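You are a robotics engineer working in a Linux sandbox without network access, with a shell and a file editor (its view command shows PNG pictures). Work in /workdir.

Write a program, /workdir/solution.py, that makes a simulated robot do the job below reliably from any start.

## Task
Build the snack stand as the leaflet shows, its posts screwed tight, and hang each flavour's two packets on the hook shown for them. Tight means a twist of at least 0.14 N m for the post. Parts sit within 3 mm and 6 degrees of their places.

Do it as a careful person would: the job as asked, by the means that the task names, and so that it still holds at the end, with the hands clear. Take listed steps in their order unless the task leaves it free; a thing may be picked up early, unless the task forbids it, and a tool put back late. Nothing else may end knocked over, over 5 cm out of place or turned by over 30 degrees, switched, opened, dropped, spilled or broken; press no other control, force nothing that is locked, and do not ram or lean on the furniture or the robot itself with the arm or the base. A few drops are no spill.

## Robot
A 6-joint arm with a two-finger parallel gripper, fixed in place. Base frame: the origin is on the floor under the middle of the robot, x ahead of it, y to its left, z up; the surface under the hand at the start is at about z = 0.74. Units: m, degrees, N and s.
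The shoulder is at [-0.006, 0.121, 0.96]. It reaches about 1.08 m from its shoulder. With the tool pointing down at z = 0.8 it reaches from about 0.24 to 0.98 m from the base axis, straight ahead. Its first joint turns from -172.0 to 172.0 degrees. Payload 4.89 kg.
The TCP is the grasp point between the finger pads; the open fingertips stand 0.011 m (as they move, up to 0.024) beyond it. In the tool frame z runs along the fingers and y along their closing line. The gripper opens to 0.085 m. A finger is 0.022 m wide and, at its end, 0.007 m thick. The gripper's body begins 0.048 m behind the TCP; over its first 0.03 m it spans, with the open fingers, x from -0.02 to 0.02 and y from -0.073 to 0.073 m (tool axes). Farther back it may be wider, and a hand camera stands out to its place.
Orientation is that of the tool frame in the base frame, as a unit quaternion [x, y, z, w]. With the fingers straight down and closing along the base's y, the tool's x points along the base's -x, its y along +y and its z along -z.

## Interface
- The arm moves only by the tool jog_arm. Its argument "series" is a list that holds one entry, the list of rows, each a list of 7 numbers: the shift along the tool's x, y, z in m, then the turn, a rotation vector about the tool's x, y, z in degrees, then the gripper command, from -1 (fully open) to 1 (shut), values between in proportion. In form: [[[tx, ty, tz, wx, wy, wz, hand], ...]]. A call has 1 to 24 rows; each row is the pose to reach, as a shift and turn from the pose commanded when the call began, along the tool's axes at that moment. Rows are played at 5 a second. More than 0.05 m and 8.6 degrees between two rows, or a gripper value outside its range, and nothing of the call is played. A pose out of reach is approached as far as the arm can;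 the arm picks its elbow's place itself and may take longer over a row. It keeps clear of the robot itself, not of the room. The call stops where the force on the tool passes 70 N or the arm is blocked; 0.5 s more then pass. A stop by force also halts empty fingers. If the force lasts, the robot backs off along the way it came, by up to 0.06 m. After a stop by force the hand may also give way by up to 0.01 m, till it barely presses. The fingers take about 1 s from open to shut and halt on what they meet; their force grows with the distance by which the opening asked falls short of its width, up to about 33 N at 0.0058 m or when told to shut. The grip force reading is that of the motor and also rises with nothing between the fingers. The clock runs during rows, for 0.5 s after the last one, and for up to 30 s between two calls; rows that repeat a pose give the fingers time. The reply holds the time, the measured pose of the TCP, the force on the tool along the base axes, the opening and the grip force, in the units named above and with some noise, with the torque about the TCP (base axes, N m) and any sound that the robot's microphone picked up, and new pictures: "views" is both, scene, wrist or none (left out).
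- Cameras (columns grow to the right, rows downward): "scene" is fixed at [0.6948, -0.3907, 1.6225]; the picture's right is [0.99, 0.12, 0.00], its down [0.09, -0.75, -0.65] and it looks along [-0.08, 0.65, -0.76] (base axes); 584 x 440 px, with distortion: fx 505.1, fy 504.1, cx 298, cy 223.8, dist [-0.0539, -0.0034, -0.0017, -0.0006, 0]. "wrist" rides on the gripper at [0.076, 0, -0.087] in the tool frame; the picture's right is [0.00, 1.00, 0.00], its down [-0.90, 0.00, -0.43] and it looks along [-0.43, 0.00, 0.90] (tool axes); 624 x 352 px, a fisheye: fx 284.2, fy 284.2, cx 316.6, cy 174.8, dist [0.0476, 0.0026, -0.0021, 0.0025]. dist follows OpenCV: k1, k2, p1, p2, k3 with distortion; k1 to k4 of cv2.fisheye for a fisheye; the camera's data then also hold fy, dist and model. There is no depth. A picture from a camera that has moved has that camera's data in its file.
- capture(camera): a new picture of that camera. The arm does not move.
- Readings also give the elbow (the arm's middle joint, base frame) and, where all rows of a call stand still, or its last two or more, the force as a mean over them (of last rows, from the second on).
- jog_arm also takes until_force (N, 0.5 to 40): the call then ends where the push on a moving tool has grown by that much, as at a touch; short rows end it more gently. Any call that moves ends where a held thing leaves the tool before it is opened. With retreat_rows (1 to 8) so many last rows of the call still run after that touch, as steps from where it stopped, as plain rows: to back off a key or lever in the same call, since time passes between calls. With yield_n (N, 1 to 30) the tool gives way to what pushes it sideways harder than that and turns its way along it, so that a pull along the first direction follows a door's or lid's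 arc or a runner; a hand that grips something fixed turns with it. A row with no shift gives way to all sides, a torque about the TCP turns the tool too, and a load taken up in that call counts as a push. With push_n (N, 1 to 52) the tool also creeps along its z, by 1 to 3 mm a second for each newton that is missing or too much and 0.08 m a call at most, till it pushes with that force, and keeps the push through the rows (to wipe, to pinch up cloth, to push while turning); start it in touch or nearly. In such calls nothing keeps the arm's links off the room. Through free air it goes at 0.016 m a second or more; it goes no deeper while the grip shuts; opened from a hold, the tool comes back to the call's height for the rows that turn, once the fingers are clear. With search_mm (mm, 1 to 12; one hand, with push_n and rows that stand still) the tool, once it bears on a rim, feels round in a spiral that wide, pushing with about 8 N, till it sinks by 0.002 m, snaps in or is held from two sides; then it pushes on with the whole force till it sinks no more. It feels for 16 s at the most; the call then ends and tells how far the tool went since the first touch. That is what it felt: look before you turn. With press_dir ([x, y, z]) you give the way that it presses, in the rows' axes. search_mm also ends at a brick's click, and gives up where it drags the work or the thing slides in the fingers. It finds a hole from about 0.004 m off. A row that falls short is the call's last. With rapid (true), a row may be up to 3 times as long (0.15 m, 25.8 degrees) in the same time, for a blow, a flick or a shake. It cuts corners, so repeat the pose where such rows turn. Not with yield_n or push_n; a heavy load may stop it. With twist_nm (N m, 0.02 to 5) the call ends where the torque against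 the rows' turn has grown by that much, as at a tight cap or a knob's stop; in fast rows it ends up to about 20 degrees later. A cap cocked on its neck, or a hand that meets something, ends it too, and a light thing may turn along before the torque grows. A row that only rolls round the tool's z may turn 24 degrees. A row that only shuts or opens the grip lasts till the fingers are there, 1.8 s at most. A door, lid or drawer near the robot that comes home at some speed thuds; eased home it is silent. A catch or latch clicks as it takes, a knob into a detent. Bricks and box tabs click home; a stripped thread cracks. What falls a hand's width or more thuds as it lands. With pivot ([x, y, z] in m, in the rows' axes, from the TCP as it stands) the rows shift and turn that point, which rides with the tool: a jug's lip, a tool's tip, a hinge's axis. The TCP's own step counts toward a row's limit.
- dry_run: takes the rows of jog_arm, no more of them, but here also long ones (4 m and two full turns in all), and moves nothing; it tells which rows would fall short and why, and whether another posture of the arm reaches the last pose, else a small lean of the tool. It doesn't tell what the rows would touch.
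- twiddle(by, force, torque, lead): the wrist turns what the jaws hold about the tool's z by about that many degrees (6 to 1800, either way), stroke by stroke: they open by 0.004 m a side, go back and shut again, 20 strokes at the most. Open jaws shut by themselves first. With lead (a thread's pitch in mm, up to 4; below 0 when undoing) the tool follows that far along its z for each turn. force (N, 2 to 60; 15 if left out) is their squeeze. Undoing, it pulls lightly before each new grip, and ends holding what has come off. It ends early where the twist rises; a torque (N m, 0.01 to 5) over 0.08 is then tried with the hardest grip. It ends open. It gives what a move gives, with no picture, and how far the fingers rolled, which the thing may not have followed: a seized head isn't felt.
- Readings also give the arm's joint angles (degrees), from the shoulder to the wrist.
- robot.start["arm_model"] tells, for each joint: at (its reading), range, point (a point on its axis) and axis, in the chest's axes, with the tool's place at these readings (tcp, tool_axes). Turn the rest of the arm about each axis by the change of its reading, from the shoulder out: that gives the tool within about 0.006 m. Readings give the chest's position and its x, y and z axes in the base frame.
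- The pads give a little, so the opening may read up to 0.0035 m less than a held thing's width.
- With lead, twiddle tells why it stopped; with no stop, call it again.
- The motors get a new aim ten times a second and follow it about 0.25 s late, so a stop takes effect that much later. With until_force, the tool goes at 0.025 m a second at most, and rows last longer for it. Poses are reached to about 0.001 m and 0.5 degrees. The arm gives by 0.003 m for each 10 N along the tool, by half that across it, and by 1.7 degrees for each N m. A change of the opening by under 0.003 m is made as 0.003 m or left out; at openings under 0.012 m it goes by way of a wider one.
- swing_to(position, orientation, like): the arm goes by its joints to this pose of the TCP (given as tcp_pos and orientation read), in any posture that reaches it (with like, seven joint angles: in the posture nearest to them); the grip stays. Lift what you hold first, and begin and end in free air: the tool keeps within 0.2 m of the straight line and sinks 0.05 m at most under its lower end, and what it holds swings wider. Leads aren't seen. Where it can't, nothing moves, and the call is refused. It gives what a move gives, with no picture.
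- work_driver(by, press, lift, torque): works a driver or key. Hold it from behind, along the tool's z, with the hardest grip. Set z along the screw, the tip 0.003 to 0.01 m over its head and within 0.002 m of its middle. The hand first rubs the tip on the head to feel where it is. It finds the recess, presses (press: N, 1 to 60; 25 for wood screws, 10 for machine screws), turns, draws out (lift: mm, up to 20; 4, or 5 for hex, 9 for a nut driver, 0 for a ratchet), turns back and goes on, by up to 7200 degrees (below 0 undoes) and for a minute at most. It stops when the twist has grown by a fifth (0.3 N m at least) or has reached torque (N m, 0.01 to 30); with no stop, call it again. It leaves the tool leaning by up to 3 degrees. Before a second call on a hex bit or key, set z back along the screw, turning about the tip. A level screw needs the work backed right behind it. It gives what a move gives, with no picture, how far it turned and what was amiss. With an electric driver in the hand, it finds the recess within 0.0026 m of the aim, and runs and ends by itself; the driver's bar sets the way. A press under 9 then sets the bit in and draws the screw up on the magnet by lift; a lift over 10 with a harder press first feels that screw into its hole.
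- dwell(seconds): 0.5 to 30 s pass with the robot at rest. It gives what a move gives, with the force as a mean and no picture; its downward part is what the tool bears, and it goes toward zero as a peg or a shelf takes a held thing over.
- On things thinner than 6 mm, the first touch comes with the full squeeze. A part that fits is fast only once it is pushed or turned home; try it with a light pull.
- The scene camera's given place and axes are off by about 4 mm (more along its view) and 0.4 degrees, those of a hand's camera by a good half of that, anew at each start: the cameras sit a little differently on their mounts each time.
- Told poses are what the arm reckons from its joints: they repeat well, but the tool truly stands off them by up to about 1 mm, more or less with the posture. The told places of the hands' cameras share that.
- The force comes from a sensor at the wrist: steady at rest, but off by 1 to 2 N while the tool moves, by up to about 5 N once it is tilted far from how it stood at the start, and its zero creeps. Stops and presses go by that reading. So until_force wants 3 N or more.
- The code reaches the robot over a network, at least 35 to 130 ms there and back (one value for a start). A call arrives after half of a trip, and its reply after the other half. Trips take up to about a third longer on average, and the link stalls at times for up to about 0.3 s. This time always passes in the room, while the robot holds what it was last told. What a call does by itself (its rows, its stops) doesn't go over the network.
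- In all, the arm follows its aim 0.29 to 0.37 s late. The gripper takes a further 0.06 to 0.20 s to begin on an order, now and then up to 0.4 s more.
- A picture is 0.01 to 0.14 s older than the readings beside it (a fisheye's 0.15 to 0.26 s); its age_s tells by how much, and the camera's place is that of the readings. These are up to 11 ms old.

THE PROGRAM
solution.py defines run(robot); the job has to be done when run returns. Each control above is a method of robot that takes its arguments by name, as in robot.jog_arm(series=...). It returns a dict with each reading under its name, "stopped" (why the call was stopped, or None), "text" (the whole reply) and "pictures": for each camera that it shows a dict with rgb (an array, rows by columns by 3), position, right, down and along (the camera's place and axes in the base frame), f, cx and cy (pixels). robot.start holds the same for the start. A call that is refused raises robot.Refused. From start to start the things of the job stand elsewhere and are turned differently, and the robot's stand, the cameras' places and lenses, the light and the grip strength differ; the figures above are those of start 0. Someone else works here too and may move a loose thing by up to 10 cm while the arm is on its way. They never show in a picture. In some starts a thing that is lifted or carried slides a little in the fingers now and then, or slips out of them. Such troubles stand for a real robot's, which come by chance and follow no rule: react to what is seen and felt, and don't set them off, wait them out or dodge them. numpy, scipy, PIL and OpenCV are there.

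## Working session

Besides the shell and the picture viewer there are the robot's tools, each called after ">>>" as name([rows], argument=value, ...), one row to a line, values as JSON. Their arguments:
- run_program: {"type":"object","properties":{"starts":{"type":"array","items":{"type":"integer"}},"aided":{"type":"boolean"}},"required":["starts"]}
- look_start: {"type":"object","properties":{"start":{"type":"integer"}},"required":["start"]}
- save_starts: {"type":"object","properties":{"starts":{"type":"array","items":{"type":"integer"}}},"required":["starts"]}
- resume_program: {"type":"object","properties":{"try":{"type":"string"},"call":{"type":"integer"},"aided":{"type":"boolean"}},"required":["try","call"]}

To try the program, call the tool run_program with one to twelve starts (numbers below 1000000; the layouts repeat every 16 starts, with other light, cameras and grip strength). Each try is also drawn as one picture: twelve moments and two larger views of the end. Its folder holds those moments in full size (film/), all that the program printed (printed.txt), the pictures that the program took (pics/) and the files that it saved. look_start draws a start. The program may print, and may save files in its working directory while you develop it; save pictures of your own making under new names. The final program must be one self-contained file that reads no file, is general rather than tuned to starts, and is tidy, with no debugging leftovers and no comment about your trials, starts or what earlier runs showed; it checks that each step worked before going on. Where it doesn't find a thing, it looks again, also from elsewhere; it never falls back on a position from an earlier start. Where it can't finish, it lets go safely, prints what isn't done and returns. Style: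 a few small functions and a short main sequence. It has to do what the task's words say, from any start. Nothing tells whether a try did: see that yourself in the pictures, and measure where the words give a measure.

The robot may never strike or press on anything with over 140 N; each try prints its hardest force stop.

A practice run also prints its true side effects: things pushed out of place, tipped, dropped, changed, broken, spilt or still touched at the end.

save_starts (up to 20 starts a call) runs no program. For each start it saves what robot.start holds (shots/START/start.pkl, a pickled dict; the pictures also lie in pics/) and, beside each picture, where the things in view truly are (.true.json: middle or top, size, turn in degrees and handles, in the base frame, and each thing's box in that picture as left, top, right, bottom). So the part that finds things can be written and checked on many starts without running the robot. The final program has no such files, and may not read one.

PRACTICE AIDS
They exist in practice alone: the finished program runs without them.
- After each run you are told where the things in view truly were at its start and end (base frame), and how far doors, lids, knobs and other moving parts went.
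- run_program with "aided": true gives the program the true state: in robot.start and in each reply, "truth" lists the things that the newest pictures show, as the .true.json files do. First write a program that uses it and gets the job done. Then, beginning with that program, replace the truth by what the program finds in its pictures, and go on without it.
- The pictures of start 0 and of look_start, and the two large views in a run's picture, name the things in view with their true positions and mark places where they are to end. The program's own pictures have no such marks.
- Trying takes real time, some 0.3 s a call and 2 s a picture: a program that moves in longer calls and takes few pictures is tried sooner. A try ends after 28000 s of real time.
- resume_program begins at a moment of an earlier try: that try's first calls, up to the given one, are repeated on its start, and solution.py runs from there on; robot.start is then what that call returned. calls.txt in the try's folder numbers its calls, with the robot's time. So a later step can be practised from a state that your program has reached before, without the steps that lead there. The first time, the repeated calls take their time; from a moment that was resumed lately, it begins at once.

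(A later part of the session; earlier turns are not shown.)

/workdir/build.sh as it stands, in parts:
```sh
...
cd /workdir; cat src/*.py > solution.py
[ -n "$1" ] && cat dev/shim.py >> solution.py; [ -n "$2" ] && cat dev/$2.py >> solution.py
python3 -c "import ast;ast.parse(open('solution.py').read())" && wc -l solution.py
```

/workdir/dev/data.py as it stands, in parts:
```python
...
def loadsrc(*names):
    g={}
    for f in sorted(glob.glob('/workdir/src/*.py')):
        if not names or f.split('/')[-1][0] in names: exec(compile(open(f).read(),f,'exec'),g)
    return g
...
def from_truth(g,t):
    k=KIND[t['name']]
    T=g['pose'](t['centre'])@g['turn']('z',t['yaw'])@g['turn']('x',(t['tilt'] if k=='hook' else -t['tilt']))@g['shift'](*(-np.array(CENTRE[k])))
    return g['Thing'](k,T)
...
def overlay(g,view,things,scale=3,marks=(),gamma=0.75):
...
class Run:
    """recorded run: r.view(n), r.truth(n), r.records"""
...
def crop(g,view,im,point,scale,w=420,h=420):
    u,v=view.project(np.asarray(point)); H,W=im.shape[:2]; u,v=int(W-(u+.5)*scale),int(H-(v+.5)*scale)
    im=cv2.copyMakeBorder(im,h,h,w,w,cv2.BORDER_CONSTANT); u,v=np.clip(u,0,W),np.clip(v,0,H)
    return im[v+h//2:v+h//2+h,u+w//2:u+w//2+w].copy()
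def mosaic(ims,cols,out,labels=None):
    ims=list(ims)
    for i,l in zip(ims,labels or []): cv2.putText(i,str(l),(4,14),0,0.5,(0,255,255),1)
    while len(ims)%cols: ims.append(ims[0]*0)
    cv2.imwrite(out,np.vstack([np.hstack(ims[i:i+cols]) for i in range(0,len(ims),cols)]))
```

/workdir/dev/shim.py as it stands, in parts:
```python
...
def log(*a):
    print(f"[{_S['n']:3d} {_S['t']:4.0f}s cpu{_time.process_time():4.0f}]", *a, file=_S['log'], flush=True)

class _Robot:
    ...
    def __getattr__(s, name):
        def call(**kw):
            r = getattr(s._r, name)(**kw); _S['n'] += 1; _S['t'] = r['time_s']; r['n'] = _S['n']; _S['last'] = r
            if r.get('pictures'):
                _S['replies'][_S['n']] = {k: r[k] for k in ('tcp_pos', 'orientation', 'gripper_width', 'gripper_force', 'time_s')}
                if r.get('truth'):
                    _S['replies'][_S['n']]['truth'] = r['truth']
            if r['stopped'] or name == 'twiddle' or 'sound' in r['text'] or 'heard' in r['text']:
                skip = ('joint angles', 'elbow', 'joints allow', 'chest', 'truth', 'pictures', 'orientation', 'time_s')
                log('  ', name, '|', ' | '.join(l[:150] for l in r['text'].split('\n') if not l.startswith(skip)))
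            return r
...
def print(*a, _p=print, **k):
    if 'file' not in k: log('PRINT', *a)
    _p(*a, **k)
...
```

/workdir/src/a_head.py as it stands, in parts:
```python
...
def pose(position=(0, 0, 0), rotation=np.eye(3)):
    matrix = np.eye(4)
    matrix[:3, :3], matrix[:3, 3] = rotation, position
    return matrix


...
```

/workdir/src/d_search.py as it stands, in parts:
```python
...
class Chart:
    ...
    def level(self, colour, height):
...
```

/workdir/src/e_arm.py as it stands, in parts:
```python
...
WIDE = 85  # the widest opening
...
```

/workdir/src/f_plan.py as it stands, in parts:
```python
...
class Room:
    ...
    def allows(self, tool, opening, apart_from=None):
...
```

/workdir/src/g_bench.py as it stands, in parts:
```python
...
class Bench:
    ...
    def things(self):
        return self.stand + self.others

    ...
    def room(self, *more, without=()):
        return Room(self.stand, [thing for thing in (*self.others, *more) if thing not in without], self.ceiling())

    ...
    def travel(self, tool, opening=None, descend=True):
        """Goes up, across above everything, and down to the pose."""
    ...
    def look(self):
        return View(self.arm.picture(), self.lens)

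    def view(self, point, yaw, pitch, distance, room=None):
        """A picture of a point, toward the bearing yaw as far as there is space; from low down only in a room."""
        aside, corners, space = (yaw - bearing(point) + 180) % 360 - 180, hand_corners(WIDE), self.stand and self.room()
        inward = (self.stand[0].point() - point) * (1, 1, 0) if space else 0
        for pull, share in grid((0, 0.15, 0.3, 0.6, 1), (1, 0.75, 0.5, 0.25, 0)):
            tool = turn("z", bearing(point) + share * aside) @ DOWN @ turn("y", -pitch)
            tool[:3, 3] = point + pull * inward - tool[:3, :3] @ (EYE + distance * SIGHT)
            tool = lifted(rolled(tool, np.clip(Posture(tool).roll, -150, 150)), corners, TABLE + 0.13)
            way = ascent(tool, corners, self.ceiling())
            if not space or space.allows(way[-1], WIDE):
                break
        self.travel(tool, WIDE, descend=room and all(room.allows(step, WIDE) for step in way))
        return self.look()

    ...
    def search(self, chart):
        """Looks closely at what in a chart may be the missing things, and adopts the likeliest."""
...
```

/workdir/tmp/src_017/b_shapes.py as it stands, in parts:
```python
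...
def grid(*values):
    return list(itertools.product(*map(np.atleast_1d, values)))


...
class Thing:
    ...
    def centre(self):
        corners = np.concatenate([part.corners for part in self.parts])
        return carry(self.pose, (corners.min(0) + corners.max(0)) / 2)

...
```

```bash
cd /workdir && cat > tmp/t75.py <<'E'
import sys; sys.path.insert(0,'dev'); from data import *
g=loadsrc(); ims=[]
for d,ns in (('021_start12',(134,138)),('021_start5',(47,60)),('021_start9',(45,49))):
    r=Run(g,d)
    for n in ns:
        v=r.view(n); t=[t for t in r.replies[n]['truth'] if t['name']=='hook rail']
        im=overlay(g,v,[],2); ims.append(crop(g,v,im,t[0]['centre'] if t else v.eye,2,480,400))
mosaic(ims,3,'tmp/o.png')
E
python3 tmp/t75.py; cat src/d_search.py
```

```text
# ---------------------------------------------------------------- searching

def around(half_x, half_y, z, count=4):
    xs, ys = np.linspace(-half_x, half_x, count + 2)[1:-1], np.linspace(-half_y, half_y, count + 2)[1:-1]
    return grid((-half_x, half_x), ys, z) + grid(xs, (-half_y, half_y), z)


def packet_probes(colour):
    return [(colour, 3, grid((-24, -12, 12, 24), 0, (84, 102))), (colour, 2, grid((-23, 23), 0, (33, 66))),
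            ("white", 1, grid((-20, -10, 0, 10, 20), 0, 48)),
            ("not " + colour, 3, grid((-37, 37), 0, (66, 102)) + grid((-20, 0, 20), 0, 118))]


# Spots on and beside each thing, as (colour, weight, points), that tell it from others.
PROBES = {
    "foot": [("red", 1, around(129, 57, 8)), ("not red", 1, around(142, 69, 8))],
    "post": [("black", 3, around(7, 7, 122, 2)), ("not black", 2, around(22, 22, 122, 2)),
             ("wire", 2, grid(0, 0, (50, 75, 100, 140, 150, 160)))],
    "rail": [("red", 1, grid(np.linspace(-123, 123, 12), 0, 12)),
             ("not red", 1, grid((-90, -30, 30, 90), (-16, 16), 12) + grid((-135, 135), 0, 12))],
    "hook": [("wire", 2, grid((-5, 5), 0, (0, -12, 12))), ("wire", 3, grid(0, range(-75, -10, 10), -11)),
             ("not wire", 3, grid((-18, 18), 0, (-8, 12)) + grid((-10, 10), (-70, -50, -30), -11)
              + grid(0, (-70, -50, -30), (-21, -1)) + [(0, 16, 0), (0, -94, -5)])],
    "sign": [("yellow", 1, grid(np.linspace(-123, 123, 8), 0, (26, 68)) + grid(ENDS, 0, 10)),
             ("not yellow", 1, grid((-136, 136), 0, 68) + grid((-90, -30, 30, 90), 0, 86))],
    "hook board": [("wood", 1, around(129, 119, 10)), ("not wood", 1, around(142, 132, 10))],
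    "packet board": [("wood", 1, around(119, 104, 10)), ("not wood", 1, around(132, 117, 10))],
    "leaflet": [("red", 2, sheet((-135, 0, 85, 135, 185), [25])), ("red", 1, sheet((-135, 0, 135), [112])),
                ("white", 2, sheet((-190, -80, -55, 55), (25, 112)))],
    **{colour: packet_probes(colour) for colour in FLAVOURS},
}

# How each thing usually stands or lies, above a point of the table.
RESTS = {
    **dict.fromkeys(FIXTURES + ("foot",), [shift()]),
    **dict.fromkeys(("post", "rail", "sign"), [shift(z=10)]),
    **dict.fromkeys(FLAVOURS, [shift(z=5), shift(0, -54, 12) @ turn("x", -90)]),
    "hook": [shift(z=40) @ turn("x", 2)],
}


class Chart:
    """Colours over a square of the table, level by level, as the views agree on them past the screens."""

    CELL = 3 * MM

    def __init__(self, views, centre, half, screens=()):
        self.views, self.levels, self.size = views, {}, int(2 * half / self.CELL)
        self.origin = np.array([centre[0] - half, centre[1] - half, TABLE])
        self.areas = [view.area_past(screens) for view in views]

    def cells(self, points):
        return np.clip(((points - self.origin)[..., :2] / self.CELL).astype(np.int32), 0, self.size - 1)

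    def level(self, colour, height):
        if (colour, height) not in self.levels:
            steps = np.arange(0, self.size + 2, 3) * self.CELL
            points = self.origin + np.stack(np.broadcast_arrays(steps[:, None], steps, height * MM), -1)
            fine = np.stack(np.meshgrid(*[np.arange(self.size) / 3] * 2), -1)
            total, seen = 0.0, 0.3
            for view, area in zip(self.views, self.areas):
                pixels = sample(view.project(points).astype(np.float32), fine)
                clear = sample(area, pixels) / 255
                total, seen = total + clear * sample(view.map(colour), pixels), seen + clear
            self.levels[colour, height] = (total / seen).astype(np.uint8)
        return self.levels[colour, height]


def agreement(kind, means):
    """The score for the mean fit, 0 to 255, of each group of a thing's probes."""
    weights = [weight for _, weight, _ in PROBES[kind]]
    return np.prod([(0.05 + mean / 268) ** (weight / sum(weights)) for mean, weight in zip(means, weights)], axis=0)


def rested(chart, kind, rest):
    """Sets a resting thing on each cell of its colour, turned every way; gives the best scores and poses."""
    groups = [(colour, carry(rest, np.array(points) * MM)) for colour, _, points in PROBES[kind]]
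    anchor = groups[0][1][0] * (1, 1, 0)
    extent = max(np.linalg.norm((points - anchor)[:, :2], axis=1).max() for _, points in groups)
    border = int(extent / chart.CELL) + 2
    levels = [[np.pad(chart.level(colour, 2 * round(z / MM / 2)), border) for z in points[:, 2]]
              for colour, points in groups]
    spread = np.ones((25, 25) if kind == "foot" else (3, 3))  # something may lie on the foot
    coloured = cv2.dilate(levels[0][0], spread)[border:-border, border:-border] > 70
    cells, width = np.flatnonzero(np.pad(coloured, border)), chart.size + 2 * border
    best, yaws = np.zeros((2, len(cells)))
    for yaw in np.linspace(0, 360, int(extent * 900), endpoint=False):
        means, spin = [], turn("z", yaw)[:2, :3].T / chart.CELL
        for maps, (_, points) in zip(levels, groups):
            offsets = ((points - anchor) @ spin).round().astype(int) @ (width, 1)
            hits = sum(level.take(cells + offset).astype(np.uint16) for level, offset in zip(maps, offsets))
            means.append(hits / np.float32(len(maps)))
        score = agreement(kind, means)
        yaws[score > best] = yaw
        best = np.maximum(best, score)
    places = chart.origin + np.c_[cells // width - border, cells % width - border, 0 * cells] * chart.CELL
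    return [(best[i], pose(places[i]) @ turn("z", yaws[i]) @ pose(-anchor) @ rest)
            for i in np.argsort(-best)[:1500] if best[i] > 0.35]


def tumbled(chart, kind, throws=100000, kept=400, steps=24):
    """Throws a thing at random on the cells of its colour and betters the best throws; gives scores and poses."""
    random, heights = np.random.default_rng(0), range(0, 210, round(chart.CELL / MM))
    solids = [np.stack([chart.level(colour, z) for z in heights], -1) for colour, _, _ in PROBES[kind]]
    probes = [np.array(points) * MM / chart.CELL for _, _, points in PROBES[kind]]
    middle, cells = probes[0].mean(0), np.argwhere(solids[0] > 90)
    corners = ConvexHull(Thing(kind, pose()).skin() / chart.CELL - middle)
    corners = corners.points[np.unique((corners.points @ random.normal(size=(3, 40))).argmax(0))]
    if not len(cells):
        return []

    def scores(places, turns):
        turns = turns.as_matrix()
        spots = (np.moveaxis(places[:, :, None] + turns @ (points - middle).T, 1, 0) for points in probes)
        means = [map_coordinates(*pair, order=1, mode="nearest").mean(1) for pair in zip(solids, spots)]
        lowest = (places[:, 2:] + turns[:, 2] @ corners.T).min(1) * chart.CELL / MM
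        return agreement(kind, means) * np.interp(lowest, (-9, -2, 12, 36, 180), (0.3, 1, 1, 0.9, 0.7))

    odds = (solids[0][tuple(cells.T)] / 255) ** 4 / (1 + (cells[:, 2] / 15) ** 2)
    turns = Rotation.from_quat(random.normal(size=(throws, 4)))
    places = random.choice(cells, throws, p=odds / odds.sum()) - turns.apply(random.choice(probes[0] - middle, throws))
    best = np.argsort(-scores(places, turns))[:kept]
    for size in np.geomspace(2, 0.4, 12):
        jolts = random.normal(size=(kept * steps, 6)) * np.tile(np.linspace(0, size, steps), kept)[:, None]
        places = places[best.repeat(steps)] + jolts[:, :3]
        turns = Rotation.from_rotvec(jolts[:, 3:] / 8) * turns[best.repeat(steps)]
        score = scores(places, turns)
        best = score.reshape(kept, steps).argmax(1) + steps * np.arange(kept)
    return [(score[i], pose(chart.origin + (places[i] - turns[i].apply(middle)) * chart.CELL, turns[i].as_matrix()))
            for i in best]


def guesses(chart, kind, anyhow=False):
    """The likeliest distinct poses of such a thing, at its usual rest or lying anyhow, best first."""
    found = tumbled(chart, kind) if anyhow else [match for rest in RESTS[kind] for match in rested(chart, kind, rest)]
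    marks = np.concatenate([part.corners[:1] for part in SHAPES[kind]])
    taken = np.zeros((0, *marks.shape))
    for score, where in sorted(found, key=lambda match: -match[0]):
        spots = carry(where, marks)
        if len(taken) < 100 and (np.linalg.norm(taken - spots, axis=2).max(1) > 20 * MM).all():
            taken = np.r_[taken, [spots]]
            yield score, Thing(kind, where)


LEVEL, LOOSE = (10, 10, 0, 0, 0, 10), (6, 6, 6, 12, 12, 12)
SURE, LIKELY, GONE = 0.7, 0.45, 0.35  # shares of an outline


def overlaps(thing, others):
    skin, below = thing.skin(), () if thing.kind in FIXTURES else FLAT
    return any((other.distances(skin) < 2).mean() > 0.2 for other in others if other.kind not in below)


def fit(thing, views, scene, spreads):
    """Settles a guess on its outline and tells the share found."""
    measure([thing], views, scene, spreads)
    share = measure([thing], views, scene, spreads, reaches=(3, 2))
    if thing.kind not in FIXTURES + FLAT:
        thing.set_on_table()
    return np.nan_to_num(share)


def best_of(trials, count, known):
    """Up to count things that are apart from the known ones and each other, out of (merit, thing) pairs."""
    found = []
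    for _, thing in sorted(trials, key=lambda trial: -trial[0]):
        if len(found) < count and not overlaps(thing, known + found):
            found.append(thing)
    return found


def find(kind, count, chart, known):
    """Up to count things of a kind, at their usual rest, that are none of the known ones."""
    spreads = (10, 10, 5, 5, 5, 10) if kind in FLAVOURS else LEVEL if kind in FIXTURES + FLAT else (10, 10, 3, 1, 1, 10)
    found, fair = [], []
    fresh = ((score, thing) for score, thing in guesses(chart, kind) if not overlaps(thing, known + found)
             and (kind not in FIXTURES or angle(thing.pose[:3, 1], thing.point() * (1, 1, 0)) < 90))
    for score, thing in itertools.islice(fresh, 6 + 2 * count):
        share = thing.share = fit(thing, chart.views, known + found, spreads)
        if share > SURE and kind not in BOARDS and not overlaps(thing, known + found):
            found.append(thing)
        elif share > LIKELY:
            fair.append((share + score, thing))
        if len(found) == count:
            break
    return found + best_of(fair, count - len(found), known + found)


# Slim things, whose roll about their length a chart hardly tells: that axis, a point on it, and their sides.
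SLIM = {"hook": ("y", (0, -40, -11), 4), "rail": ("x", (0, 0, 10), 4), "post": ("z", (0, 0, 0), 1)}


def rolls(thing):
    """A packet both ways round, or a slim thing with each of its sides turned up."""
    if thing.kind in FLAVOURS:
        return [thing, Thing(thing.kind, thing.pose @ shift(z=100) @ turn("y", 180))]
    if thing.kind not in SLIM:
        return [thing]
    axis, point, sides = SLIM[thing.kind]
    poses = [thing.pose @ shift(*point) @ turn(axis, degrees) @ inverse(shift(*point)) for degrees in range(360)]
    first = np.argmax([where[2, 0 if axis == "z" else 2] for where in poses])
    return [Thing(thing.kind, poses[(first + 90 * side) % 360]) for side in range(sides)]


def find_anyhow(kind, count, chart, known):
    """Up to count things of a kind that may have fallen and are none of the known ones."""
    trials, scene = [], [thing for thing in known if thing.kind != "foot"]
    for anyhow in (False, True):
        fresh = (guess for guess in guesses(chart, kind, anyhow) if not overlaps(guess[1], known))
        for score, guess in itertools.islice(fresh, 2 + 2 * count + 4 * anyhow):
            for thing in rolls(guess):
                thing.share = fit(thing, chart.views, scene, LOOSE)
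                if thing.share > LIKELY:
                    trials.append((thing.share + score / 2, thing))
    return best_of(trials, count, known)
```

View /workdir/tmp/o.png

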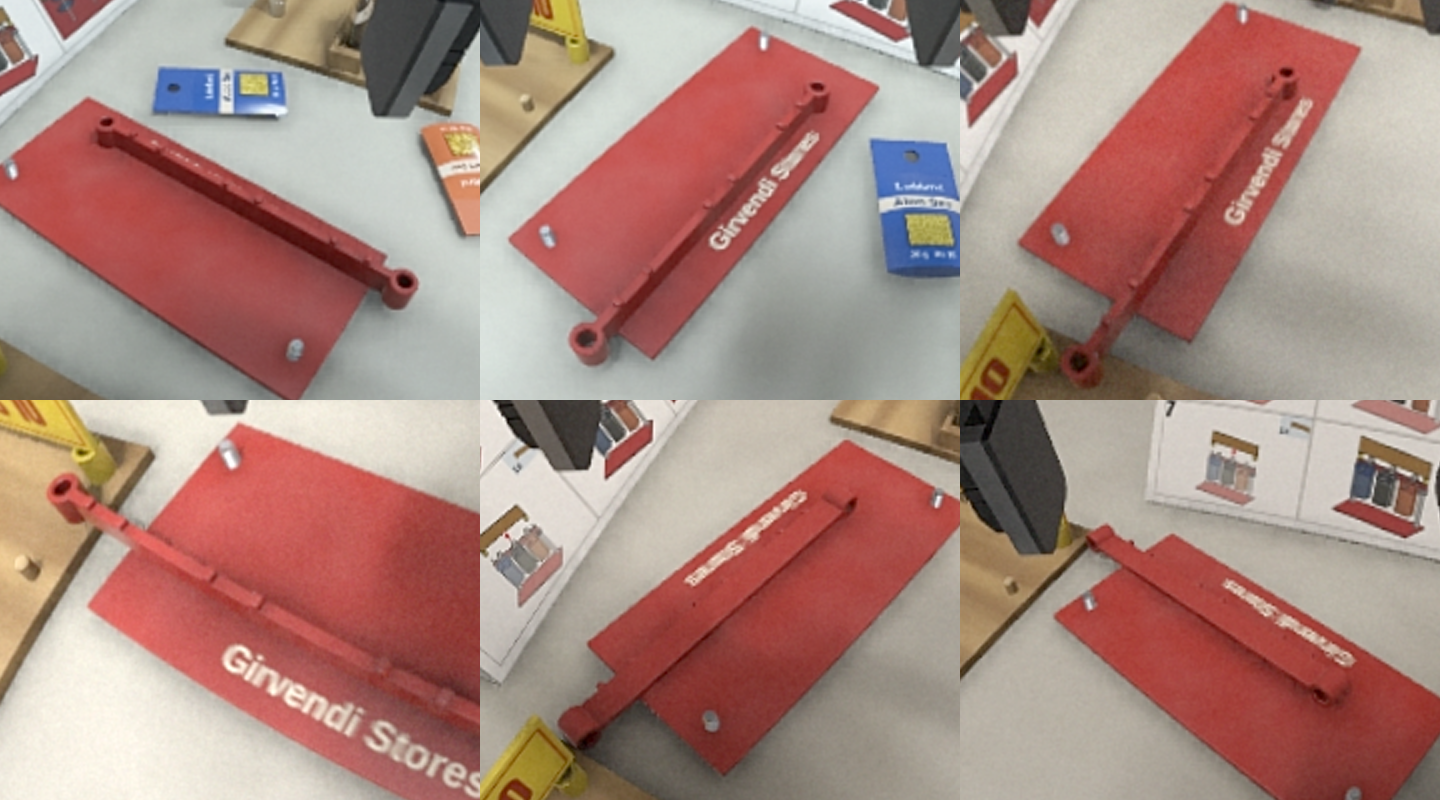

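```bash
cd /workdir && cat > tmp/t76.py <<'E'
import glob,re,collections,sys
T=collections.Counter(); S=collections.defaultdict(list); runs=0; per=collections.Counter()
for f in sorted(glob.glob('/workdir/runs/0*/log.txt')):
    r=int(f.split('/')[-2][:3])
    if r<11 or r in(18,19,16): continue
    k=None; c=0
    for l in open(f,errors='ignore'):
        m=re.search(r'\] take (\w+)@',l)
        if m: k=m[1] if m[1] not in('blue','black','orange') else 'packet'; T[k]+=1; n0=int(l[1:4])
        if 'slipped out' in l: S[k].append(f"{f.split('/')[-2].replace('_start',':')}+{int(l[1:4])-n0}"); c+=1
    if r in(14,15,17): per[c]+=1
for k in T: print(k,T[k],len(S[k]),' '.join(S[k]))
print(per)
E
python3 tmp/t76.py; cat src/c_view.py
```

```text
post 112 5 011:11+11 013:73+9 014:80+9 015:100+11 017:113+11
rail 59 4 011:9+9 014:80+25 014:88+45 015:111+10
hook 177 11 011:5+10 011:5+11 011:5+11 013:68+10 013:71+10 013:73+10 015:104+11 015:104+11 017:121+10 020:1+12 021:2+11
packet 416 24 011:10+10 011:11+13 011:11+9 011:7+9 011:7+10 011:7+10 013:79+10 013:79+11 013:79+11 014:95+9 014:95+9 015:100+11 015:100+10 015:101+9 015:101+10 015:101+14 015:104+15 015:111+12 015:111+10 015:97+9 015:99+9 020:2+12 020:7+11 021:5+11
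sign 121 5 011:10+10 011:10+10 011:4+10 015:104+10 020:120+10
Counter({0: 25, 1: 5, 3: 3, 2: 2, 4: 1})

# ---------------------------------------------------------------- pictures

# Each colour as soft ranges (out, in, in, out) of hue, saturation, value and chroma, the table being grey.
# Relief is how far a pixel differs from its surroundings.
COLOURS = {
    "red": dict(hue=(-35, -25, 7, 12), saturation=(0.15, 0.3), chroma=(0.08, 0.16)),
    "orange": dict(hue=(5, 10, 20, 25), saturation=(0.15, 0.3), chroma=(0.08, 0.16)),
    "wood": dict(hue=(20, 25, 37, 42), saturation=(0.18, 0.28), chroma=(0.05, 0.1)),
    "yellow": dict(hue=(36, 42, 85, 95), saturation=(0.3, 0.45), chroma=(0.06, 0.12)),
    "blue": dict(hue=(214, 220, 250, 265), saturation=(0.17, 0.28), chroma=(0.06, 0.12)),
    "black": dict(value=(0.58, 0.38), chroma=(0.16, 0.1)),
    "white": dict(saturation=(0.25, 0.15), value=(0.4, 0.6)),
    "metal": dict(saturation=(0.3, 0.12), value=(0.25, 0.4)),
    "pale": dict(saturation=(0.5, 0.3), value=(0.15, 0.3)),
    "wire": dict(saturation=(0.35, 0.15), value=(0.2, 0.35), relief=(0.03, 0.1)),
    "table": dict(saturation=(0.08, 0.04), value=(0.4, 0.55)),
}


class Lens:
    """What is learnt about the hand camera: its true seat and the table's colour in it."""

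    def __init__(self):
        self.seat = np.eye(4)
        self.grey = np.full(3, 175.0)

    def balance(self, views):
        """Takes the commonest pale colour next to the colourful things for the table's."""
        samples = []
        for view in views:
            _, saturation, value = cv2.split(cv2.cvtColor(view.rgb, cv2.COLOR_RGB2HSV))
            near = cv2.dilate(((saturation > 110) & (value > 80)).astype(np.uint8), np.ones((41, 41)))
            samples.append(cv2.blur(view.rgb, (5, 5))[(near > 0) & (saturation < 70) & (value > 90)][::5])
        pale = np.concatenate(samples).astype(float)
        tint = pale[:, [0, 2]] / pale[:, [1]]
        counts, *bins = np.histogram2d(*tint.T, bins=60, range=[(0.7, 1.3)] * 2)
        peak = np.unravel_index(cv2.blur(counts, (3, 3)).argmax(), counts.shape)
        common = abs(tint - [edges[i] + 0.005 for edges, i in zip(bins, peak)]).max(1) < 0.025
        self.grey = np.percentile(pale[common], 65, axis=0)
        for view in views:
            view.maps.clear()


class View:
    """One picture of the hand camera, with the hand's place."""

    def __init__(self, reply, lens):
        self.data = reply["pictures"]["wrist"]
        self.rgb, self.lens, self.maps = self.data["rgb"], lens, {}
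        axes = np.array([self.data[name] for name in ("right", "down", "along")]).T
        self.told = pose(self.data["position"], Rotation.from_matrix(axes).as_matrix())
        self.hand = Thing("hand", tool_pose(reply), hand_parts(round(reply["gripper_width"] / MM)))

    @property
    def eye(self):
        return (self.told @ self.lens.seat)[:3, 3]

    def project(self, points):
        x, y, z = np.moveaxis(carry(inverse(self.told @ self.lens.seat), points), -1, 0)
        radius = np.hypot(x, y) + 1e-9
        a = np.minimum(np.arctan2(radius, z), 1.5)
        scale = a * np.polyval([*self.data["dist"][3::-1], 1], a * a) / radius
        return np.stack([self.data["f"] * x * scale + self.data["cx"],
                         self.data["fy"] * y * scale + self.data["cy"]], -1)

    def map(self, colour):
        """How well each pixel fits a colour, 0 to 255; "clear" is what the hand leaves open."""
        if colour.startswith("not "):
            return 255 - self.map(colour[4:])
        if colour not in self.maps:
            self.maps[colour] = self.area_past([]) if colour == "clear" else self.colour_area(colour)
        return self.maps[colour]

    def colour_area(self, colour):
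        balanced = cv2.GaussianBlur((self.rgb / self.lens.grey).astype(np.float32), (3, 3), 0.6)
        hue, saturation, value = cv2.split(cv2.cvtColor(balanced, cv2.COLOR_RGB2HSV))
        measures = dict(hue=(hue + 60) % 360 - 60, saturation=saturation, value=value, chroma=saturation * value)
        if "relief" in COLOURS[colour]:
            measures["relief"] = abs(balanced - cv2.medianBlur(self.rgb, 21) / self.lens.grey).max(2)
        fit = 255.0
        for name, bounds in COLOURS[colour].items():
            for out, within in (bounds[:2], bounds[:-3:-1])[:len(bounds) // 2]:
                fit = fit * np.clip((measures[name] - out) / (within - out), 0, 1)
        if "relief" in COLOURS[colour]:
            fit = cv2.morphologyEx(fit, cv2.MORPH_CLOSE, np.ones((3, 3)))
        return fit.astype(np.uint8)

    def area_past(self, screens):
        """The part of the picture that neither the hand nor these things cover."""
        area = np.zeros(self.rgb.shape[:2], np.uint8)
        cv2.circle(area, (round(self.data["cx"]), round(self.data["cy"])), 305, 255, -1)
        for thing in (self.hand, *screens):
            for part in thing.parts:
                pixels = self.project(carry(thing.pose, part.corners if thing is self.hand else part.skin))
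                cv2.fillConvexPoly(area, cv2.convexHull(pixels.round().astype(np.int32)), 0)
        return cv2.erode(area, np.ones((5, 5)), borderValue=0)


def tool_pose(reply):
    return pose(reply["tcp_pos"], Rotation.from_quat(reply["orientation"]).as_matrix())


def sample(image, pixels):
    pixels = pixels.astype(np.float32)
    return cv2.remap(image, pixels[..., 0], pixels[..., 1], cv2.INTER_LINEAR).astype(np.float32)


def first_hits(eye, rays, things):
    """How far each ray goes till it meets a part, and that part's colour."""
    distance, colour = np.full(len(rays), np.inf), np.full(len(rays), None)
    for thing in things:
        start, along = carry(inverse(thing.pose), eye), rays @ thing.pose[:3, :3]
        for part in thing.parts:
            offset = part.centre - start
            near = np.nonzero(offset @ offset - (along @ offset) ** 2 < part.radius ** 2)[0]
            if len(near):
                slope = along[near] @ part.planes[:, :3].T + 1e-12
                reach = -(part.planes[:, :3] @ start + part.planes[:, 3]) / slope
                enter = np.where(slope < 0, reach, 0).max(1)
                hit = (enter < np.where(slope > 0, reach, np.inf).min(1)) & (enter < distance[near])
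                distance[near[hit]] = enter[hit]
                colour[near[hit]] = "black" if thing.kind == "hand" else part.colour
    return distance, colour


# ---------------------------------------------------------------- measuring by outlines

class Outline:
    """The points of a thing's outline that a view should show against another colour."""

    def __init__(self, thing, view, others):
        self.thing, self.view = thing, view
        eye = carry(inverse(thing.pose), view.eye)
        points, outward, owners = [], [], []
        for part in (part for part in thing.parts if part.colour):
            a, b = part.outline(eye)
            spacing = max(0.014 * np.linalg.norm(part.centre - eye), part.radius / 20)
            ends = np.r_[0, np.cumsum(np.linalg.norm(b - a, axis=1))]
            steps = np.interp(np.arange(spacing / 2, ends[-1], spacing), ends, np.arange(len(ends)))
            edge = steps.astype(int)
            spots = a[edge] + (b - a)[edge] * (steps % 1)[:, None]
            across = unit(np.cross((b - a)[edge], spots - eye))
            points.append(spots)
            outward.append(across * np.sign((across * (spots - part.centre)).sum(1))[:, None])
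            owners += [part] * len(spots)
        points, colours = np.concatenate(points), np.array([part.colour for part in owners])
        distance = np.linalg.norm(points - eye, axis=1)
        outward = np.concatenate(outward) * distance[:, None] / view.data["f"]
        keep = sample(view.map("clear"), view.project(carry(thing.pose, points))[None])[0] > 250
        keep |= thing is view.hand
        scene = list(dict.fromkeys([thing, view.hand, *others]))
        for side in (-1, 2.5):
            depth, colour = first_hits(view.eye, unit(carry(thing.pose, points + side * outward) - view.eye), scene)
            keep &= depth > distance - np.where((side < 0) & (colour == colours), 25, 4) * MM
        keep &= np.array([own == f"not {behind}" if own.startswith("not ") else own != behind
                          for own, behind in zip(colours, colour)])
        self.points, self.outward, self.colours = points[keep], outward[keep], colours[keep]
        self.owners = np.array([id(part) for part in owners])[keep]

    def pixels(self, offset=0):
        return self.view.project(carry(self.thing.pose, self.points + offset))

    def match(self, reach):
        """Looks across the outline, reach pixels each way, for the edge with the right colour inside."""
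        pixels = self.pixels()
        self.normals = unit(self.pixels(self.outward) - pixels)
        offsets = np.arange(-reach - 2, reach + 2.1, 0.5)
        lines = pixels[:, None] + self.normals[:, None] * offsets[:, None]
        shades = sample(self.view.rgb, lines) / self.view.lens.grey
        contrast = np.linalg.norm(shades[:, 5:-3] - shades[:, 3:-5], axis=2)
        fits = np.zeros(lines.shape[:2])
        for colour in set(self.colours):
            fits[self.colours == colour] = sample(self.view.map(colour), lines[self.colours == colour]) / 255
        score = contrast * np.clip(fits[:, :-8] - 0.8 * fits[:, 8:], 0, 1)
        best = (score / (1 + (offsets[4:-4] / reach) ** 2)).argmax(1)
        rows = np.arange(len(best))
        around = np.clip(best[:, None] + np.arange(-3, 4), 0, contrast.shape[1] - 1)
        weights = contrast[rows[:, None], around]
        weights = np.clip(weights - 0.6 * weights.max(1, keepdims=True), 1e-9, None)
        found = (offsets[4:-4][around] * weights).sum(1) / weights.sum(1)
        self.targets, self.valid = pixels + self.normals * found[:, None], score[rows, best] > 0.02

    def errors(self):
        return ((self.pixels() - self.targets) * self.normals).sum(1)[self.valid]


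def adjust(outlines, place, spreads, reaches):
    """Finds the step for place(step) that lays the outlines on their edges; spreads bound each value."""
    spreads = np.array(spreads, float)
    step, free = np.zeros(len(spreads)), np.nonzero(spreads)[0]

    def errors(trial):
        place(trial)
        return np.concatenate([outline.errors() for outline in outlines])

    for reach in reaches:
        for outline in outlines:
            outline.match(reach)
        error = errors(step)
        slopes = np.array([errors(step + 0.1 * np.eye(len(step))[i]) - error for i in free]).T / 0.1
        prior, change = np.diag(4 / spreads[free] ** 2), np.zeros(len(free))
        for tolerance in np.geomspace(reach, reach / 4, 5):
            weighted = slopes.T / (1 + ((error + slopes @ change) / tolerance) ** 2) ** 2
            change = -np.linalg.solve(weighted @ slopes + prior, weighted @ error + prior @ step[free])
        step[free] += change
        place(step)


def found_share(outlines, within):
    """How much of the outlines lies on edges; small parts count as much as large ones."""
    owners, counts = np.unique(np.concatenate([outline.owners for outline in outlines]), return_counts=True)
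    hits = np.concatenate([outline.owners[outline.valid][abs(outline.errors()) < within] for outline in outlines])
    return np.average((hits == owners[:, None]).sum(1) / counts, weights=np.minimum(counts, 15))


def outlines_of(things, views, scene):
    outlines = (Outline(thing, view, scene) for thing in things for view in views)
    return [outline for outline in outlines if len(outline.points) > 2]


def measure(group, views, scene, spreads, frame=None, reaches=(6, 4, 2, 2)):
    """Moves a rigid group of things onto its outline and tells what share of the outline was found.

    The spreads are the likely shifts (mm) and turns (degrees) along the frame's axes.
    The share is nan for a group that is out of sight.
    """
    frame = pose(group[0].centre()) if frame is None else frame
    relative = [inverse(frame) @ thing.pose for thing in group]
    outlines = outlines_of(group, views, scene + group)

    def place(step):
        moved = frame @ twist(step)
        for thing, local in zip(group, relative):
            thing.pose = moved @ local

    if sum(len(outline.points) for outline in outlines) < 15:
        return np.nan
    adjust(outlines, place, spreads, reaches)
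    return found_share(outlines, 0.6 * reaches[-1])


def calibrate(lens, foot, views):
    """Finds the camera's true seat from the open fingers and from the foot, seen from many sides."""
    for reaches in ((12, 8, 5, 3), (3, 2, 2)):
        outlines = outlines_of([foot], views, []) + [Outline(view.hand, view, []) for view in views]
        seat, start = lens.seat, foot.pose

        def place(step):
            lens.seat = seat @ twist(step[:6])
            foot.pose = start @ shift(*step[6:8]) @ turn("z", step[8])

        adjust(outlines, place, (10, 10, 10, 2, 2, 2, 20, 20, 5), reaches)
```

```bash
cd /workdir && python3 - <<'E'
p='src/g_bench.py'; s=open(p).read()
s=s.replace("""        self.travel(tool, WIDE, descend=room and all(room.allows(step, WIDE) for step in way))
        return self.look()""","""        with contextlib.suppress(OutOfReach):
            self.travel(tool, WIDE, descend=room and all(room.allows(step, WIDE) for step in way))
        return self.look()""")
open(p,'w').write(s)
p='dev/shim.py'; s=open(p).read()
s=s.replace("or 'heard' in r['text']:","or 'heard' in r['text'] or 'out of reach' in r['text']:")
open(p,'w').write(s)
E
cat > tmp/t77.py <<'E'
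import sys; sys.path.insert(0,'dev'); from data import *
g=loadsrc(); ims=[]
g['COLOURS']['ridge']=dict(g['COLOURS']['red'],relief=(0.03,0.1))
for d,ns in (('021_start12',(132,134,136,138,140)),('021_start5',(45,47,49,51,53)),('021_start9',(43,45,47,49,51)),('020_start120',(238,240,242,244,246)),('020_start7',(192,194,196,198,200))):
    r=Run(g,d); V=[r.view(n) for n in ns]
    t=[t for n in ns for t in r.replies[n]['truth'] if t['name']=='hook rail'][0]
    print(d,t['centre'],t['yaw'],t['tilt'])
    best=None
    for th in g['rolls'](from_truth(g,t)):
        sh=g['fit'](th,V,[],g['LOOSE']); print('  share %.2f'%sh,((th.centre()-t['centre'])*1000).round(),'up',round(g['angle'](th.pose[:3,2],g['UP'])))
    c=g['Chart'](V,t['centre'],0.2)
    ims.append(cv2.resize(np.dstack([c.level('ridge',18),c.level('ridge',18),c.level('red',18)//2]),None,fx=2,fy=2))
mosaic(ims,5,'tmp/o.png')
E
export OMP_NUM_THREADS=1 OPENBLAS_NUM_THREADS=1; python3 tmp/t77.py
```

```text
021_start12 [0.621, 0.274, 0.761] -145.0 0
  share 0.48 [ 2. -2. -4.] up 2
  share 0.40 [ 3. -4. -3.] up 135
  share 0.42 [ 1. -2. -5.] up 178
  share 0.32 [ 3. -5. -5.] up 43
021_start5 [0.648, 0.305, 0.762] 126.0 0
  share 0.49 [-0.  0.  1.] up 5
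  share 0.25 [-3. -2. -6.] up 91
  share 0.34 [-0.  1. -1.] up 174
  share 0.27 [ -3.  -1. -11.] up 95
021_start9 [0.615, 0.381, 0.755] -60.0 90
  share 0.28 [3. 1. 3.] up 12
  share 0.24 [-3. -3.  5.] up 87
  share 0.31 [3. 2. 0.] up 175
  share 0.48 [-0.  0.  2.] up 90
020_start120 [0.704, 0.311, 0.761] 52.0 0
  share 0.33 [ 2.  0. -3.] up 1
  share 0.17 [ 7. -4. -6.] up 91
  share 0.33 [ 0.  0. -6.] up 161
  share 0.17 [ 5. -1. -5.] up 87
020_start7 [0.521, 0.356, 0.755] -34.0 90
  share 0.18 [-2. -3.  6.] up 4
  share 0.48 [-1. -1.  3.] up 94
  share 0.28 [-1. -1.  1.] up 159
  share 0.22 [1. 3. 4.] up 86
```

View /workdir/tmp/o.png

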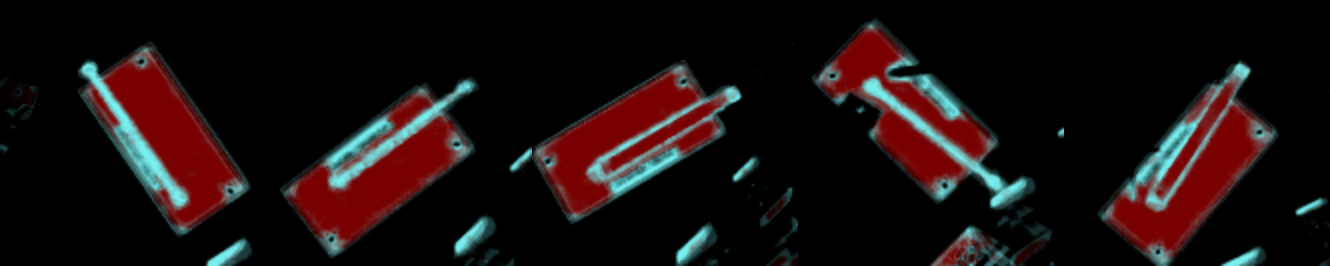

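```bash
cd /workdir && python3 - <<'E'
p='src/c_view.py'; s=open(p).read()
s=s.replace("""    "orange": dict(hue""","""    "ridge": dict(hue=(-35, -25, 7, 12), saturation=(0.15, 0.3), chroma=(0.08, 0.16), relief=(0.03, 0.1)),
    "orange": dict(hue""")
s=s.replace("""cv2.MORPH_CLOSE, np.ones((3, 3)))""","""cv2.MORPH_CLOSE, np.ones((13, 13) if colour == "ridge" else (3, 3)))""")
open(p,'w').write(s)
p='src/d_search.py'; s=open(p).read()
s=s.replace("""    "rail": [("red", 1, grid(np.linspace(-123, 123, 12), 0, 12)),
             ("not red", 1, grid((-90, -30, 30, 90), (-16, 16), 12) + grid((-135, 135), 0, 12))],""","""    "rail": [("ridge", 1, grid(np.linspace(-123, 123, 12), 0, 12)),
             ("not ridge", 1, grid((-90, -30, 30, 90), (-19, 19), 12) + grid((-138, 138), 0, 12))],""")
open(p,'w').write(s)
E
cat > tmp/t78.py <<'E'
import sys; sys.path.insert(0,'dev'); from data import *
g=loadsrc(); ims=[]
for d,ns in (('021_start12',(132,134,136,138,140)),('021_start5',(45,47,49,51,53)),('021_start5',(56,60,64,68,72)),('021_start9',(43,45,47,49,51)),('020_start120',(238,240,242,244,246)),('020_start7',(192,194,196,198,200)),('020_start7',(203,207,211,215,219))):
    r=Run(g,d); V=[r.view(n) for n in ns]
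    t=[t for n in ns for t in r.replies[n]['truth'] if t['name']=='hook rail'][0]
    rec=[x for x in r.records if x['who']=='locate_stand'][0]; known=r.things(rec['group']+[s for s in rec['scene'] if s[0] not in('rail',)])
    c=g['Chart'](V,t['centre'],0.3,[k for k in known if k.kind not in g['FLAT']])
    print(d,t['tilt'],[(round(th.share,2),((th.centre()-t['centre'])*1000).round().tolist(),round(g['angle'](th.pose[:3,2],g['UP']))) for th in g['find_anyhow']('rail',3,c,known)])
E
export OMP_NUM_THREADS=1 OPENBLAS_NUM_THREADS=1; python3 tmp/t78.py; head -30 tmp/t34.py
```

```text
021_start12 0 [(np.float64(0.49), [2.0, -5.0, 4.0], 19)]
021_start5 0 [(np.float64(0.53), [0.0, 0.0, -2.0], 4)]
021_start5 0 [(np.float64(0.55), [0.0, 1.0, -5.0], 2)]
021_start9 90 []
020_start120 0 []
020_start7 90 []
020_start7 90 []
import sys; sys.path.insert(0,'/workdir/tmp')
from t31 import *
for kind in sys.argv[1:]:
    out=[]
    for i,k,t,free,known,T in pickle.load(open(f'/workdir/tmp/trials_{kind}.pkl','rb')):
        if t['centre'][2]<.7: continue
        known=[Thing(*x) for x in known]
        ok=lambda w,ts:any(e[0]<3.5 and e[1]<7 for e in (terr(k,w,x) for x in ts))
        T=[x for x in T if not overlaps(Thing(k,x[2]),known)]
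        right=max([a for a,b,w in T if ok(w,[t])],default=0); wrong=max([(a,*terr(k,w,t)) for a,b,w in T if not ok(w,free+[t])],default=(0,0,0))
        out.append(f"{i}:{right*100:.0f}/{wrong[0]*100:.0f}"+(f"!(d{wrong[1]:.0f} a{wrong[2]:.0f} z{t['centre'][2]*1000-740:.0f} t{t['tilt']})" if wrong[0]>=right else ''))
    print(kind,' '.join(out))
```

```bash
cd /workdir && cat > tmp/t79.py <<'E'
import sys; sys.path.insert(0,'dev'); from data import *
import itertools
g=loadsrc(); ims=[]
for d,ns in (('021_start12',(132,134,136,138,140)),('021_start9',(43,45,47,49,51)),('020_start120',(238,240,242,244,246)),('020_start7',(192,194,196,198,200))):
    r=Run(g,d); V=[r.view(n) for n in ns]
    t=[t for n in ns for t in r.replies[n]['truth'] if t['name']=='hook rail'][0]
    rec=[x for x in r.records if x['who']=='locate_stand'][0]; known=r.things(rec['group']+[s for s in rec['scene'] if s[0] not in('rail',)])
    c=g['Chart'](V,t['centre'],0.3,[k for k in known if k.kind not in g['FLAT']])
    for anyhow in (0,1):
        out=[]
        for sc,th in itertools.islice(g['guesses'](c,'rail',anyhow),5):
            e=((th.centre()-t['centre'])*1000).round().astype(int).tolist()
            out.append(f"{sc:.2f}{e}"+('' if np.linalg.norm(e)>25 else str([round(float(g['fit'](x,V,known[1:],g['LOOSE'])),2) for x in g['rolls'](th)])))
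        print(d,anyhow,' '.join(out))
    ims.append(cv2.resize(np.dstack([c.level('ridge',14),c.level('ridge',14),c.level('red',14)//2]),None,fx=1.5,fy=1.5))
mosaic(ims,4,'tmp/o.png')
E
export OMP_NUM_THREADS=1 OPENBLAS_NUM_THREADS=1; python3 tmp/t79.py
```

```text
021_start12 0 0.84[3, -3, 1][0.36, 0.34, 0.42, 0.29] 0.83[0, -3, 1][0.4, 0.31, 0.39, 0.34] 0.78[-15, -15, 1][0.26, 0.22, 0.31, 0.25] 0.77[36, 21, 1] 0.76[34, 20, 1]
021_start12 1 0.84[2, 0, 1][0.42, 0.32, 0.42, 0.2] 0.84[2, 0, 2][0.43, 0.23, 0.41, 0.31] 0.84[2, 1, 2][0.38, 0.3, 0.4, 0.19] 0.84[4, 0, 0][0.43, 0.3, 0.39, 0.34] 0.80[5, -5, -2][0.38, 0.16, 0.38, 0.26]
021_start9 0 0.75[10, -48, 7] 0.75[11, -48, 7] 0.74[-13, -6, 7][0.2, 0.13, 0.2, 0.27] 0.74[-17, 0, 7][0.19, 0.27, 0.14, 0.13] 0.74[11, 6, 7][0.27, 0.31, 0.22, 0.23]
021_start9 1 0.76[-11, -8, 1][0.22, 0.14, 0.21, 0.25] 0.76[-17, 1, 0][0.22, 0.27, 0.25, 0.12] 0.76[-15, -1, 1][0.18, 0.11, 0.18, 0.27] 0.76[-21, 7, 1][0.18, 0.12, 0.14, 0.11] 0.74[10, 9, 10][0.29, 0.3, 0.17, 0.3]
020_start120 0 0.77[-26, -30, 1] 0.77[-26, -34, 1] 0.76[0, 2, 1][0.36, 0.13, 0.32, 0.15] 0.72[-15, -14, 1][0.19, 0.14, 0.26, 0.27] 0.71[-36, -46, 1]
020_start120 1 0.79[-24, -31, -5] 0.78[-24, -29, -4] 0.78[-26, -32, -2] 0.78[-17, -22, -5] 0.77[0, 2, -8][0.38, 0.25, 0.31, 0.24]
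020_start7 0 0.75[-7, -22, 7][0.31, 0.26, 0.29, 0.25] 0.75[-9, -18, 7][0.3, 0.34, 0.3, 0.18] 0.73[22, -49, 7] 0.73[23, -50, 7] 0.71[-28, -4, 7]
020_start7 1 0.76[-7, -21, 3][0.26, 0.13, 0.27, 0.24] 0.76[-6, -19, 3][0.32, 0.29, 0.34, 0.29] 0.76[-6, -22, 6][0.29, 0.26, 0.28, 0.18] 0.75[-28, -4, -1] 0.75[-9, -14, 10][0.24, 0.26, 0.25, 0.24]
```

View /workdir/tmp/o.png

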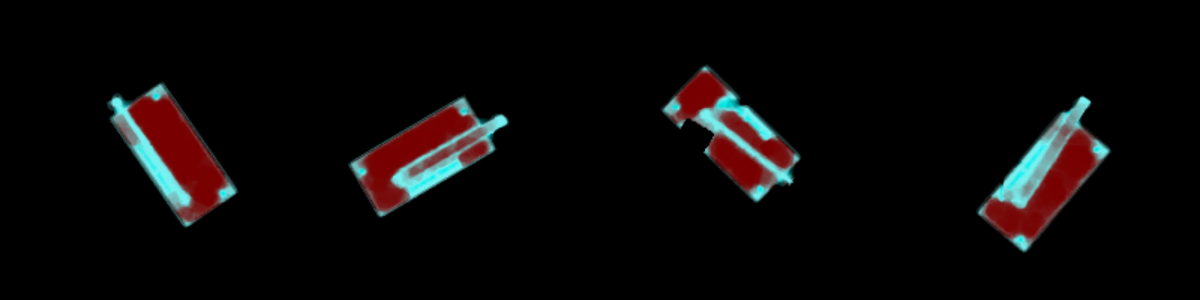

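```bash
cd /workdir && python3 - <<'E'
p='src/c_view.py'; s=open(p).read()
s=s.replace("""    "ridge": dict(hue=(-35, -25, 7, 12), saturation=(0.15, 0.3), chroma=(0.08, 0.16), relief=(0.03, 0.1)),\n""","")
s=s.replace("""np.ones((13, 13) if colour == "ridge" else (3, 3)))""","""np.ones((3, 3)))""")
open(p,'w').write(s)
p='src/d_search.py'; s=open(p).read()
s=s.replace("""    "rail": [("ridge", 1, grid(np.linspace(-123, 123, 12), 0, 12)),
             ("not ridge", 1, grid((-90, -30, 30, 90), (-19, 19), 12) + grid((-138, 138), 0, 12))],""","""    "rail": [("red", 1, grid(np.linspace(-123, 123, 12), 0, 12)),
             ("not red", 1, grid((-90, -30, 30, 90), (-16, 16), 12) + grid((-135, 135), 0, 12))],""")
open(p,'w').write(s)
E
grep -c ridge src/*.py | tr '\n' ' '
export OMP_NUM_THREADS=1 OPENBLAS_NUM_THREADS=1
(python3 dev/fake.py 0 8 check > tmp/fk0.txt 2>&1 &) ; python3 dev/fake.py 8 16 check > tmp/fk1.txt 2>&1; sleep 20; cut -c1-200 tmp/fk0.txt tmp/fk1.txt | tail -60
```

```text
src/a_head.py:0 src/b_shapes.py:0 src/c_view.py:0 src/d_search.py:0 src/e_arm.py:0 src/f_plan.py:0 src/g_bench.py:0 src/h_hand.py:0 src/i_job.py:0 The stand is built and filled.
0 cpu 36 sim 1170 calls 475 pics 122 pos> pos> rai> hoo[c0.0 l2]> hoo[c0.0 l2]> hoo[c0.0 l2]> bla> (push)blu> (push)ora[c5.0 l31]>PARK(0.48,0.30,up0) ora> (push)bla> blu> ora[c6.1 l24]>PARK(0.12,0.63,
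The stand is built and filled.
1 cpu 31 sim 1121 calls 436 pics 116 pos> pos> rai> hoo[c0.0 l2]> hoo[c0.0 l2]> hoo[c0.0 l2]> bla> (push)blu> (push)ora> (push)ora> bla> blu> sig>  {'hand-rail': 1.4}
The stand is built and filled.
2 cpu 33 sim 1068 calls 425 pics 116 pos> pos> rai> hoo[c0.0 l2]> hoo[c0.0 l2]> hoo[c0.0 l2]> bla> (push)ora> (push)blu> (push)blu> bla> ora[c6.1 l41]> sig>  {'hand-rail': 1.4}
The stand is built and filled.
3 cpu 33 sim 1157 calls 441 pics 116 pos> pos[c1.0 l10]> rai> hoo[c0.0 l2]> hoo[c0.0 l2]> hoo[c0.0 l2]> ora> (push)bla> (push)blu> (push)ora> bla> blu> sig>  {'hand-rail': 1.4}
The stand is built and filled.
4 cpu 44 sim 1408 calls 526 pics 122 bla[c5.0 l39]>PARK(0.48,0.41,up0) ora[c6.1 l40]>PARK(0.17,0.68,up0) pos> pos[c1.0 l10]> rai> hoo[c0.0 l2]> hoo[c0.0 l2]> hoo[c0.0 l2]> bla> (push)ora> (push)blu> (
The stand is built and filled.
5 cpu 33 sim 1107 calls 444 pics 118 pos> pos[c1.0 l10]> rai> hoo[c0.0 l2]> hoo[c0.0 l2]> hoo[c0.0 l2]> bla> (push)ora> (push)blu> (push)bla> blu[c1.5 l15]> ora[c5.0 l31]>PARK(0.55,0.19,up0) ora> sig>
The stand is built and filled.
6 cpu 40 sim 1185 calls 459 pics 118 pos> pos> rai> hoo[c0.0 l2]> hoo[c0.0 l2]> hoo[c0.0 l2]> blu> (push)bla> (push)ora> (push)ora> blu[c6.1 l51]> bla[c6.1 l31]>PARK(0.54,0.09,up0) bla> sig>  {'hand-r
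The stand is built and filled.
7 cpu 36 sim 1061 calls 425 pics 116 pos> pos> rai> hoo[c0.0 l2]> hoo[c0.0 l2]> hoo[c0.0 l2]> bla> (push)ora> (push)blu> (push)ora> blu> bla> sig>  {'hand-rail': 1.4}
The stand is built and filled.
8 cpu 41 sim 1221 calls 483 pics 122 blu[c5.0 l38]>PARK(0.46,0.25,up0) pos> pos> rai> hoo[c0.0 l2]> hoo[c0.0 l2]> hoo[c0.0 l2]> bla> (push)blu> (push)ora> (push)blu> bla[c6.1 l41]> ora[c5.0 l24]>PARK(
The stand is built and filled.
9 cpu 40 sim 1451 calls 521 pics 116 pos> pos> rai> hoo[c0.0 l2]> hoo[c0.0 l2]> hoo[c0.0 l2]> bla> (push)blu> (push)ora> (push)ora> bla> blu> sig>  {'hand-rail': 1.4}
The stand is built and filled.
10 cpu 33 sim 1108 calls 455 pics 120 bla[c5.0 l23]>PARK(0.60,0.25,up0) pos> pos[c2.0 l20]> rai> hoo[c0.0 l2]> hoo[c0.0 l2]> hoo[c0.0 l2]> bla> (push)blu> (push)ora[c0.3 l0]> (push)bla> ora> blu[c32.0
The stand is built and filled.
11 cpu 40 sim 1223 calls 482 pics 122 pos> pos[c1.0 l10]> rai> hoo[c0.0 l2]> hoo[c0.0 l2]> hoo[c0.0 l2]> blu> (push)bla> (push)ora> (push)bla> blu[c5.0 l41]>PARK(0.47,0.37,up0) blu> ora[c5.0 l39]>PARK
The stand is built and filled.
12 cpu 37 sim 1212 calls 472 pics 120 pos> pos> rai> hoo[c0.0 l2]> hoo[c0.0 l2]> hoo[c0.0 l2]> bla> (push)blu> (push)ora> (push)blu> ora[c5.0 l41]>PARK(0.71,0.18,up0) ora> bla[c5.0 l24]>PARK(0.27,0.65
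The stand is built and filled.
13 cpu 41 sim 1167 calls 465 pics 120 ora[c5.0 l47]>PARK(0.50,0.13,up0) pos> pos> rai> hoo[c0.0 l2]> hoo[c0.0 l2]> hoo[c0.0 l2]> bla> (push)ora> (push)blu> (push)blu> bla[c6.1 l51]> ora[c5.0 l24]>PARK
The stand is built and filled.
14 cpu 35 sim 1137 calls 446 pics 118 pos> pos[c1.0 l10]> rai> hoo[c0.0 l2]> hoo[c0.0 l2]> hoo[c0.0 l2]> bla> (push)blu> (push)ora> (push)blu> bla> ora[c5.0 l39]>PARK(0.66,0.27,up90) ora[c6.1 l50]> si
The stand is built and filled.
15 cpu 33 sim 1179 calls 478 pics 122 ora[c6.1 l25]>PARK(0.61,0.17,up0) pos> pos[c1.0 l10]> rai> hoo[c0.0 l2]> hoo[c0.0 l2]> hoo[c0.0 l2]> bla> (push)ora> (push)blu> (push)bla[c1.5 l15]> blu[c6.1 l51]
```

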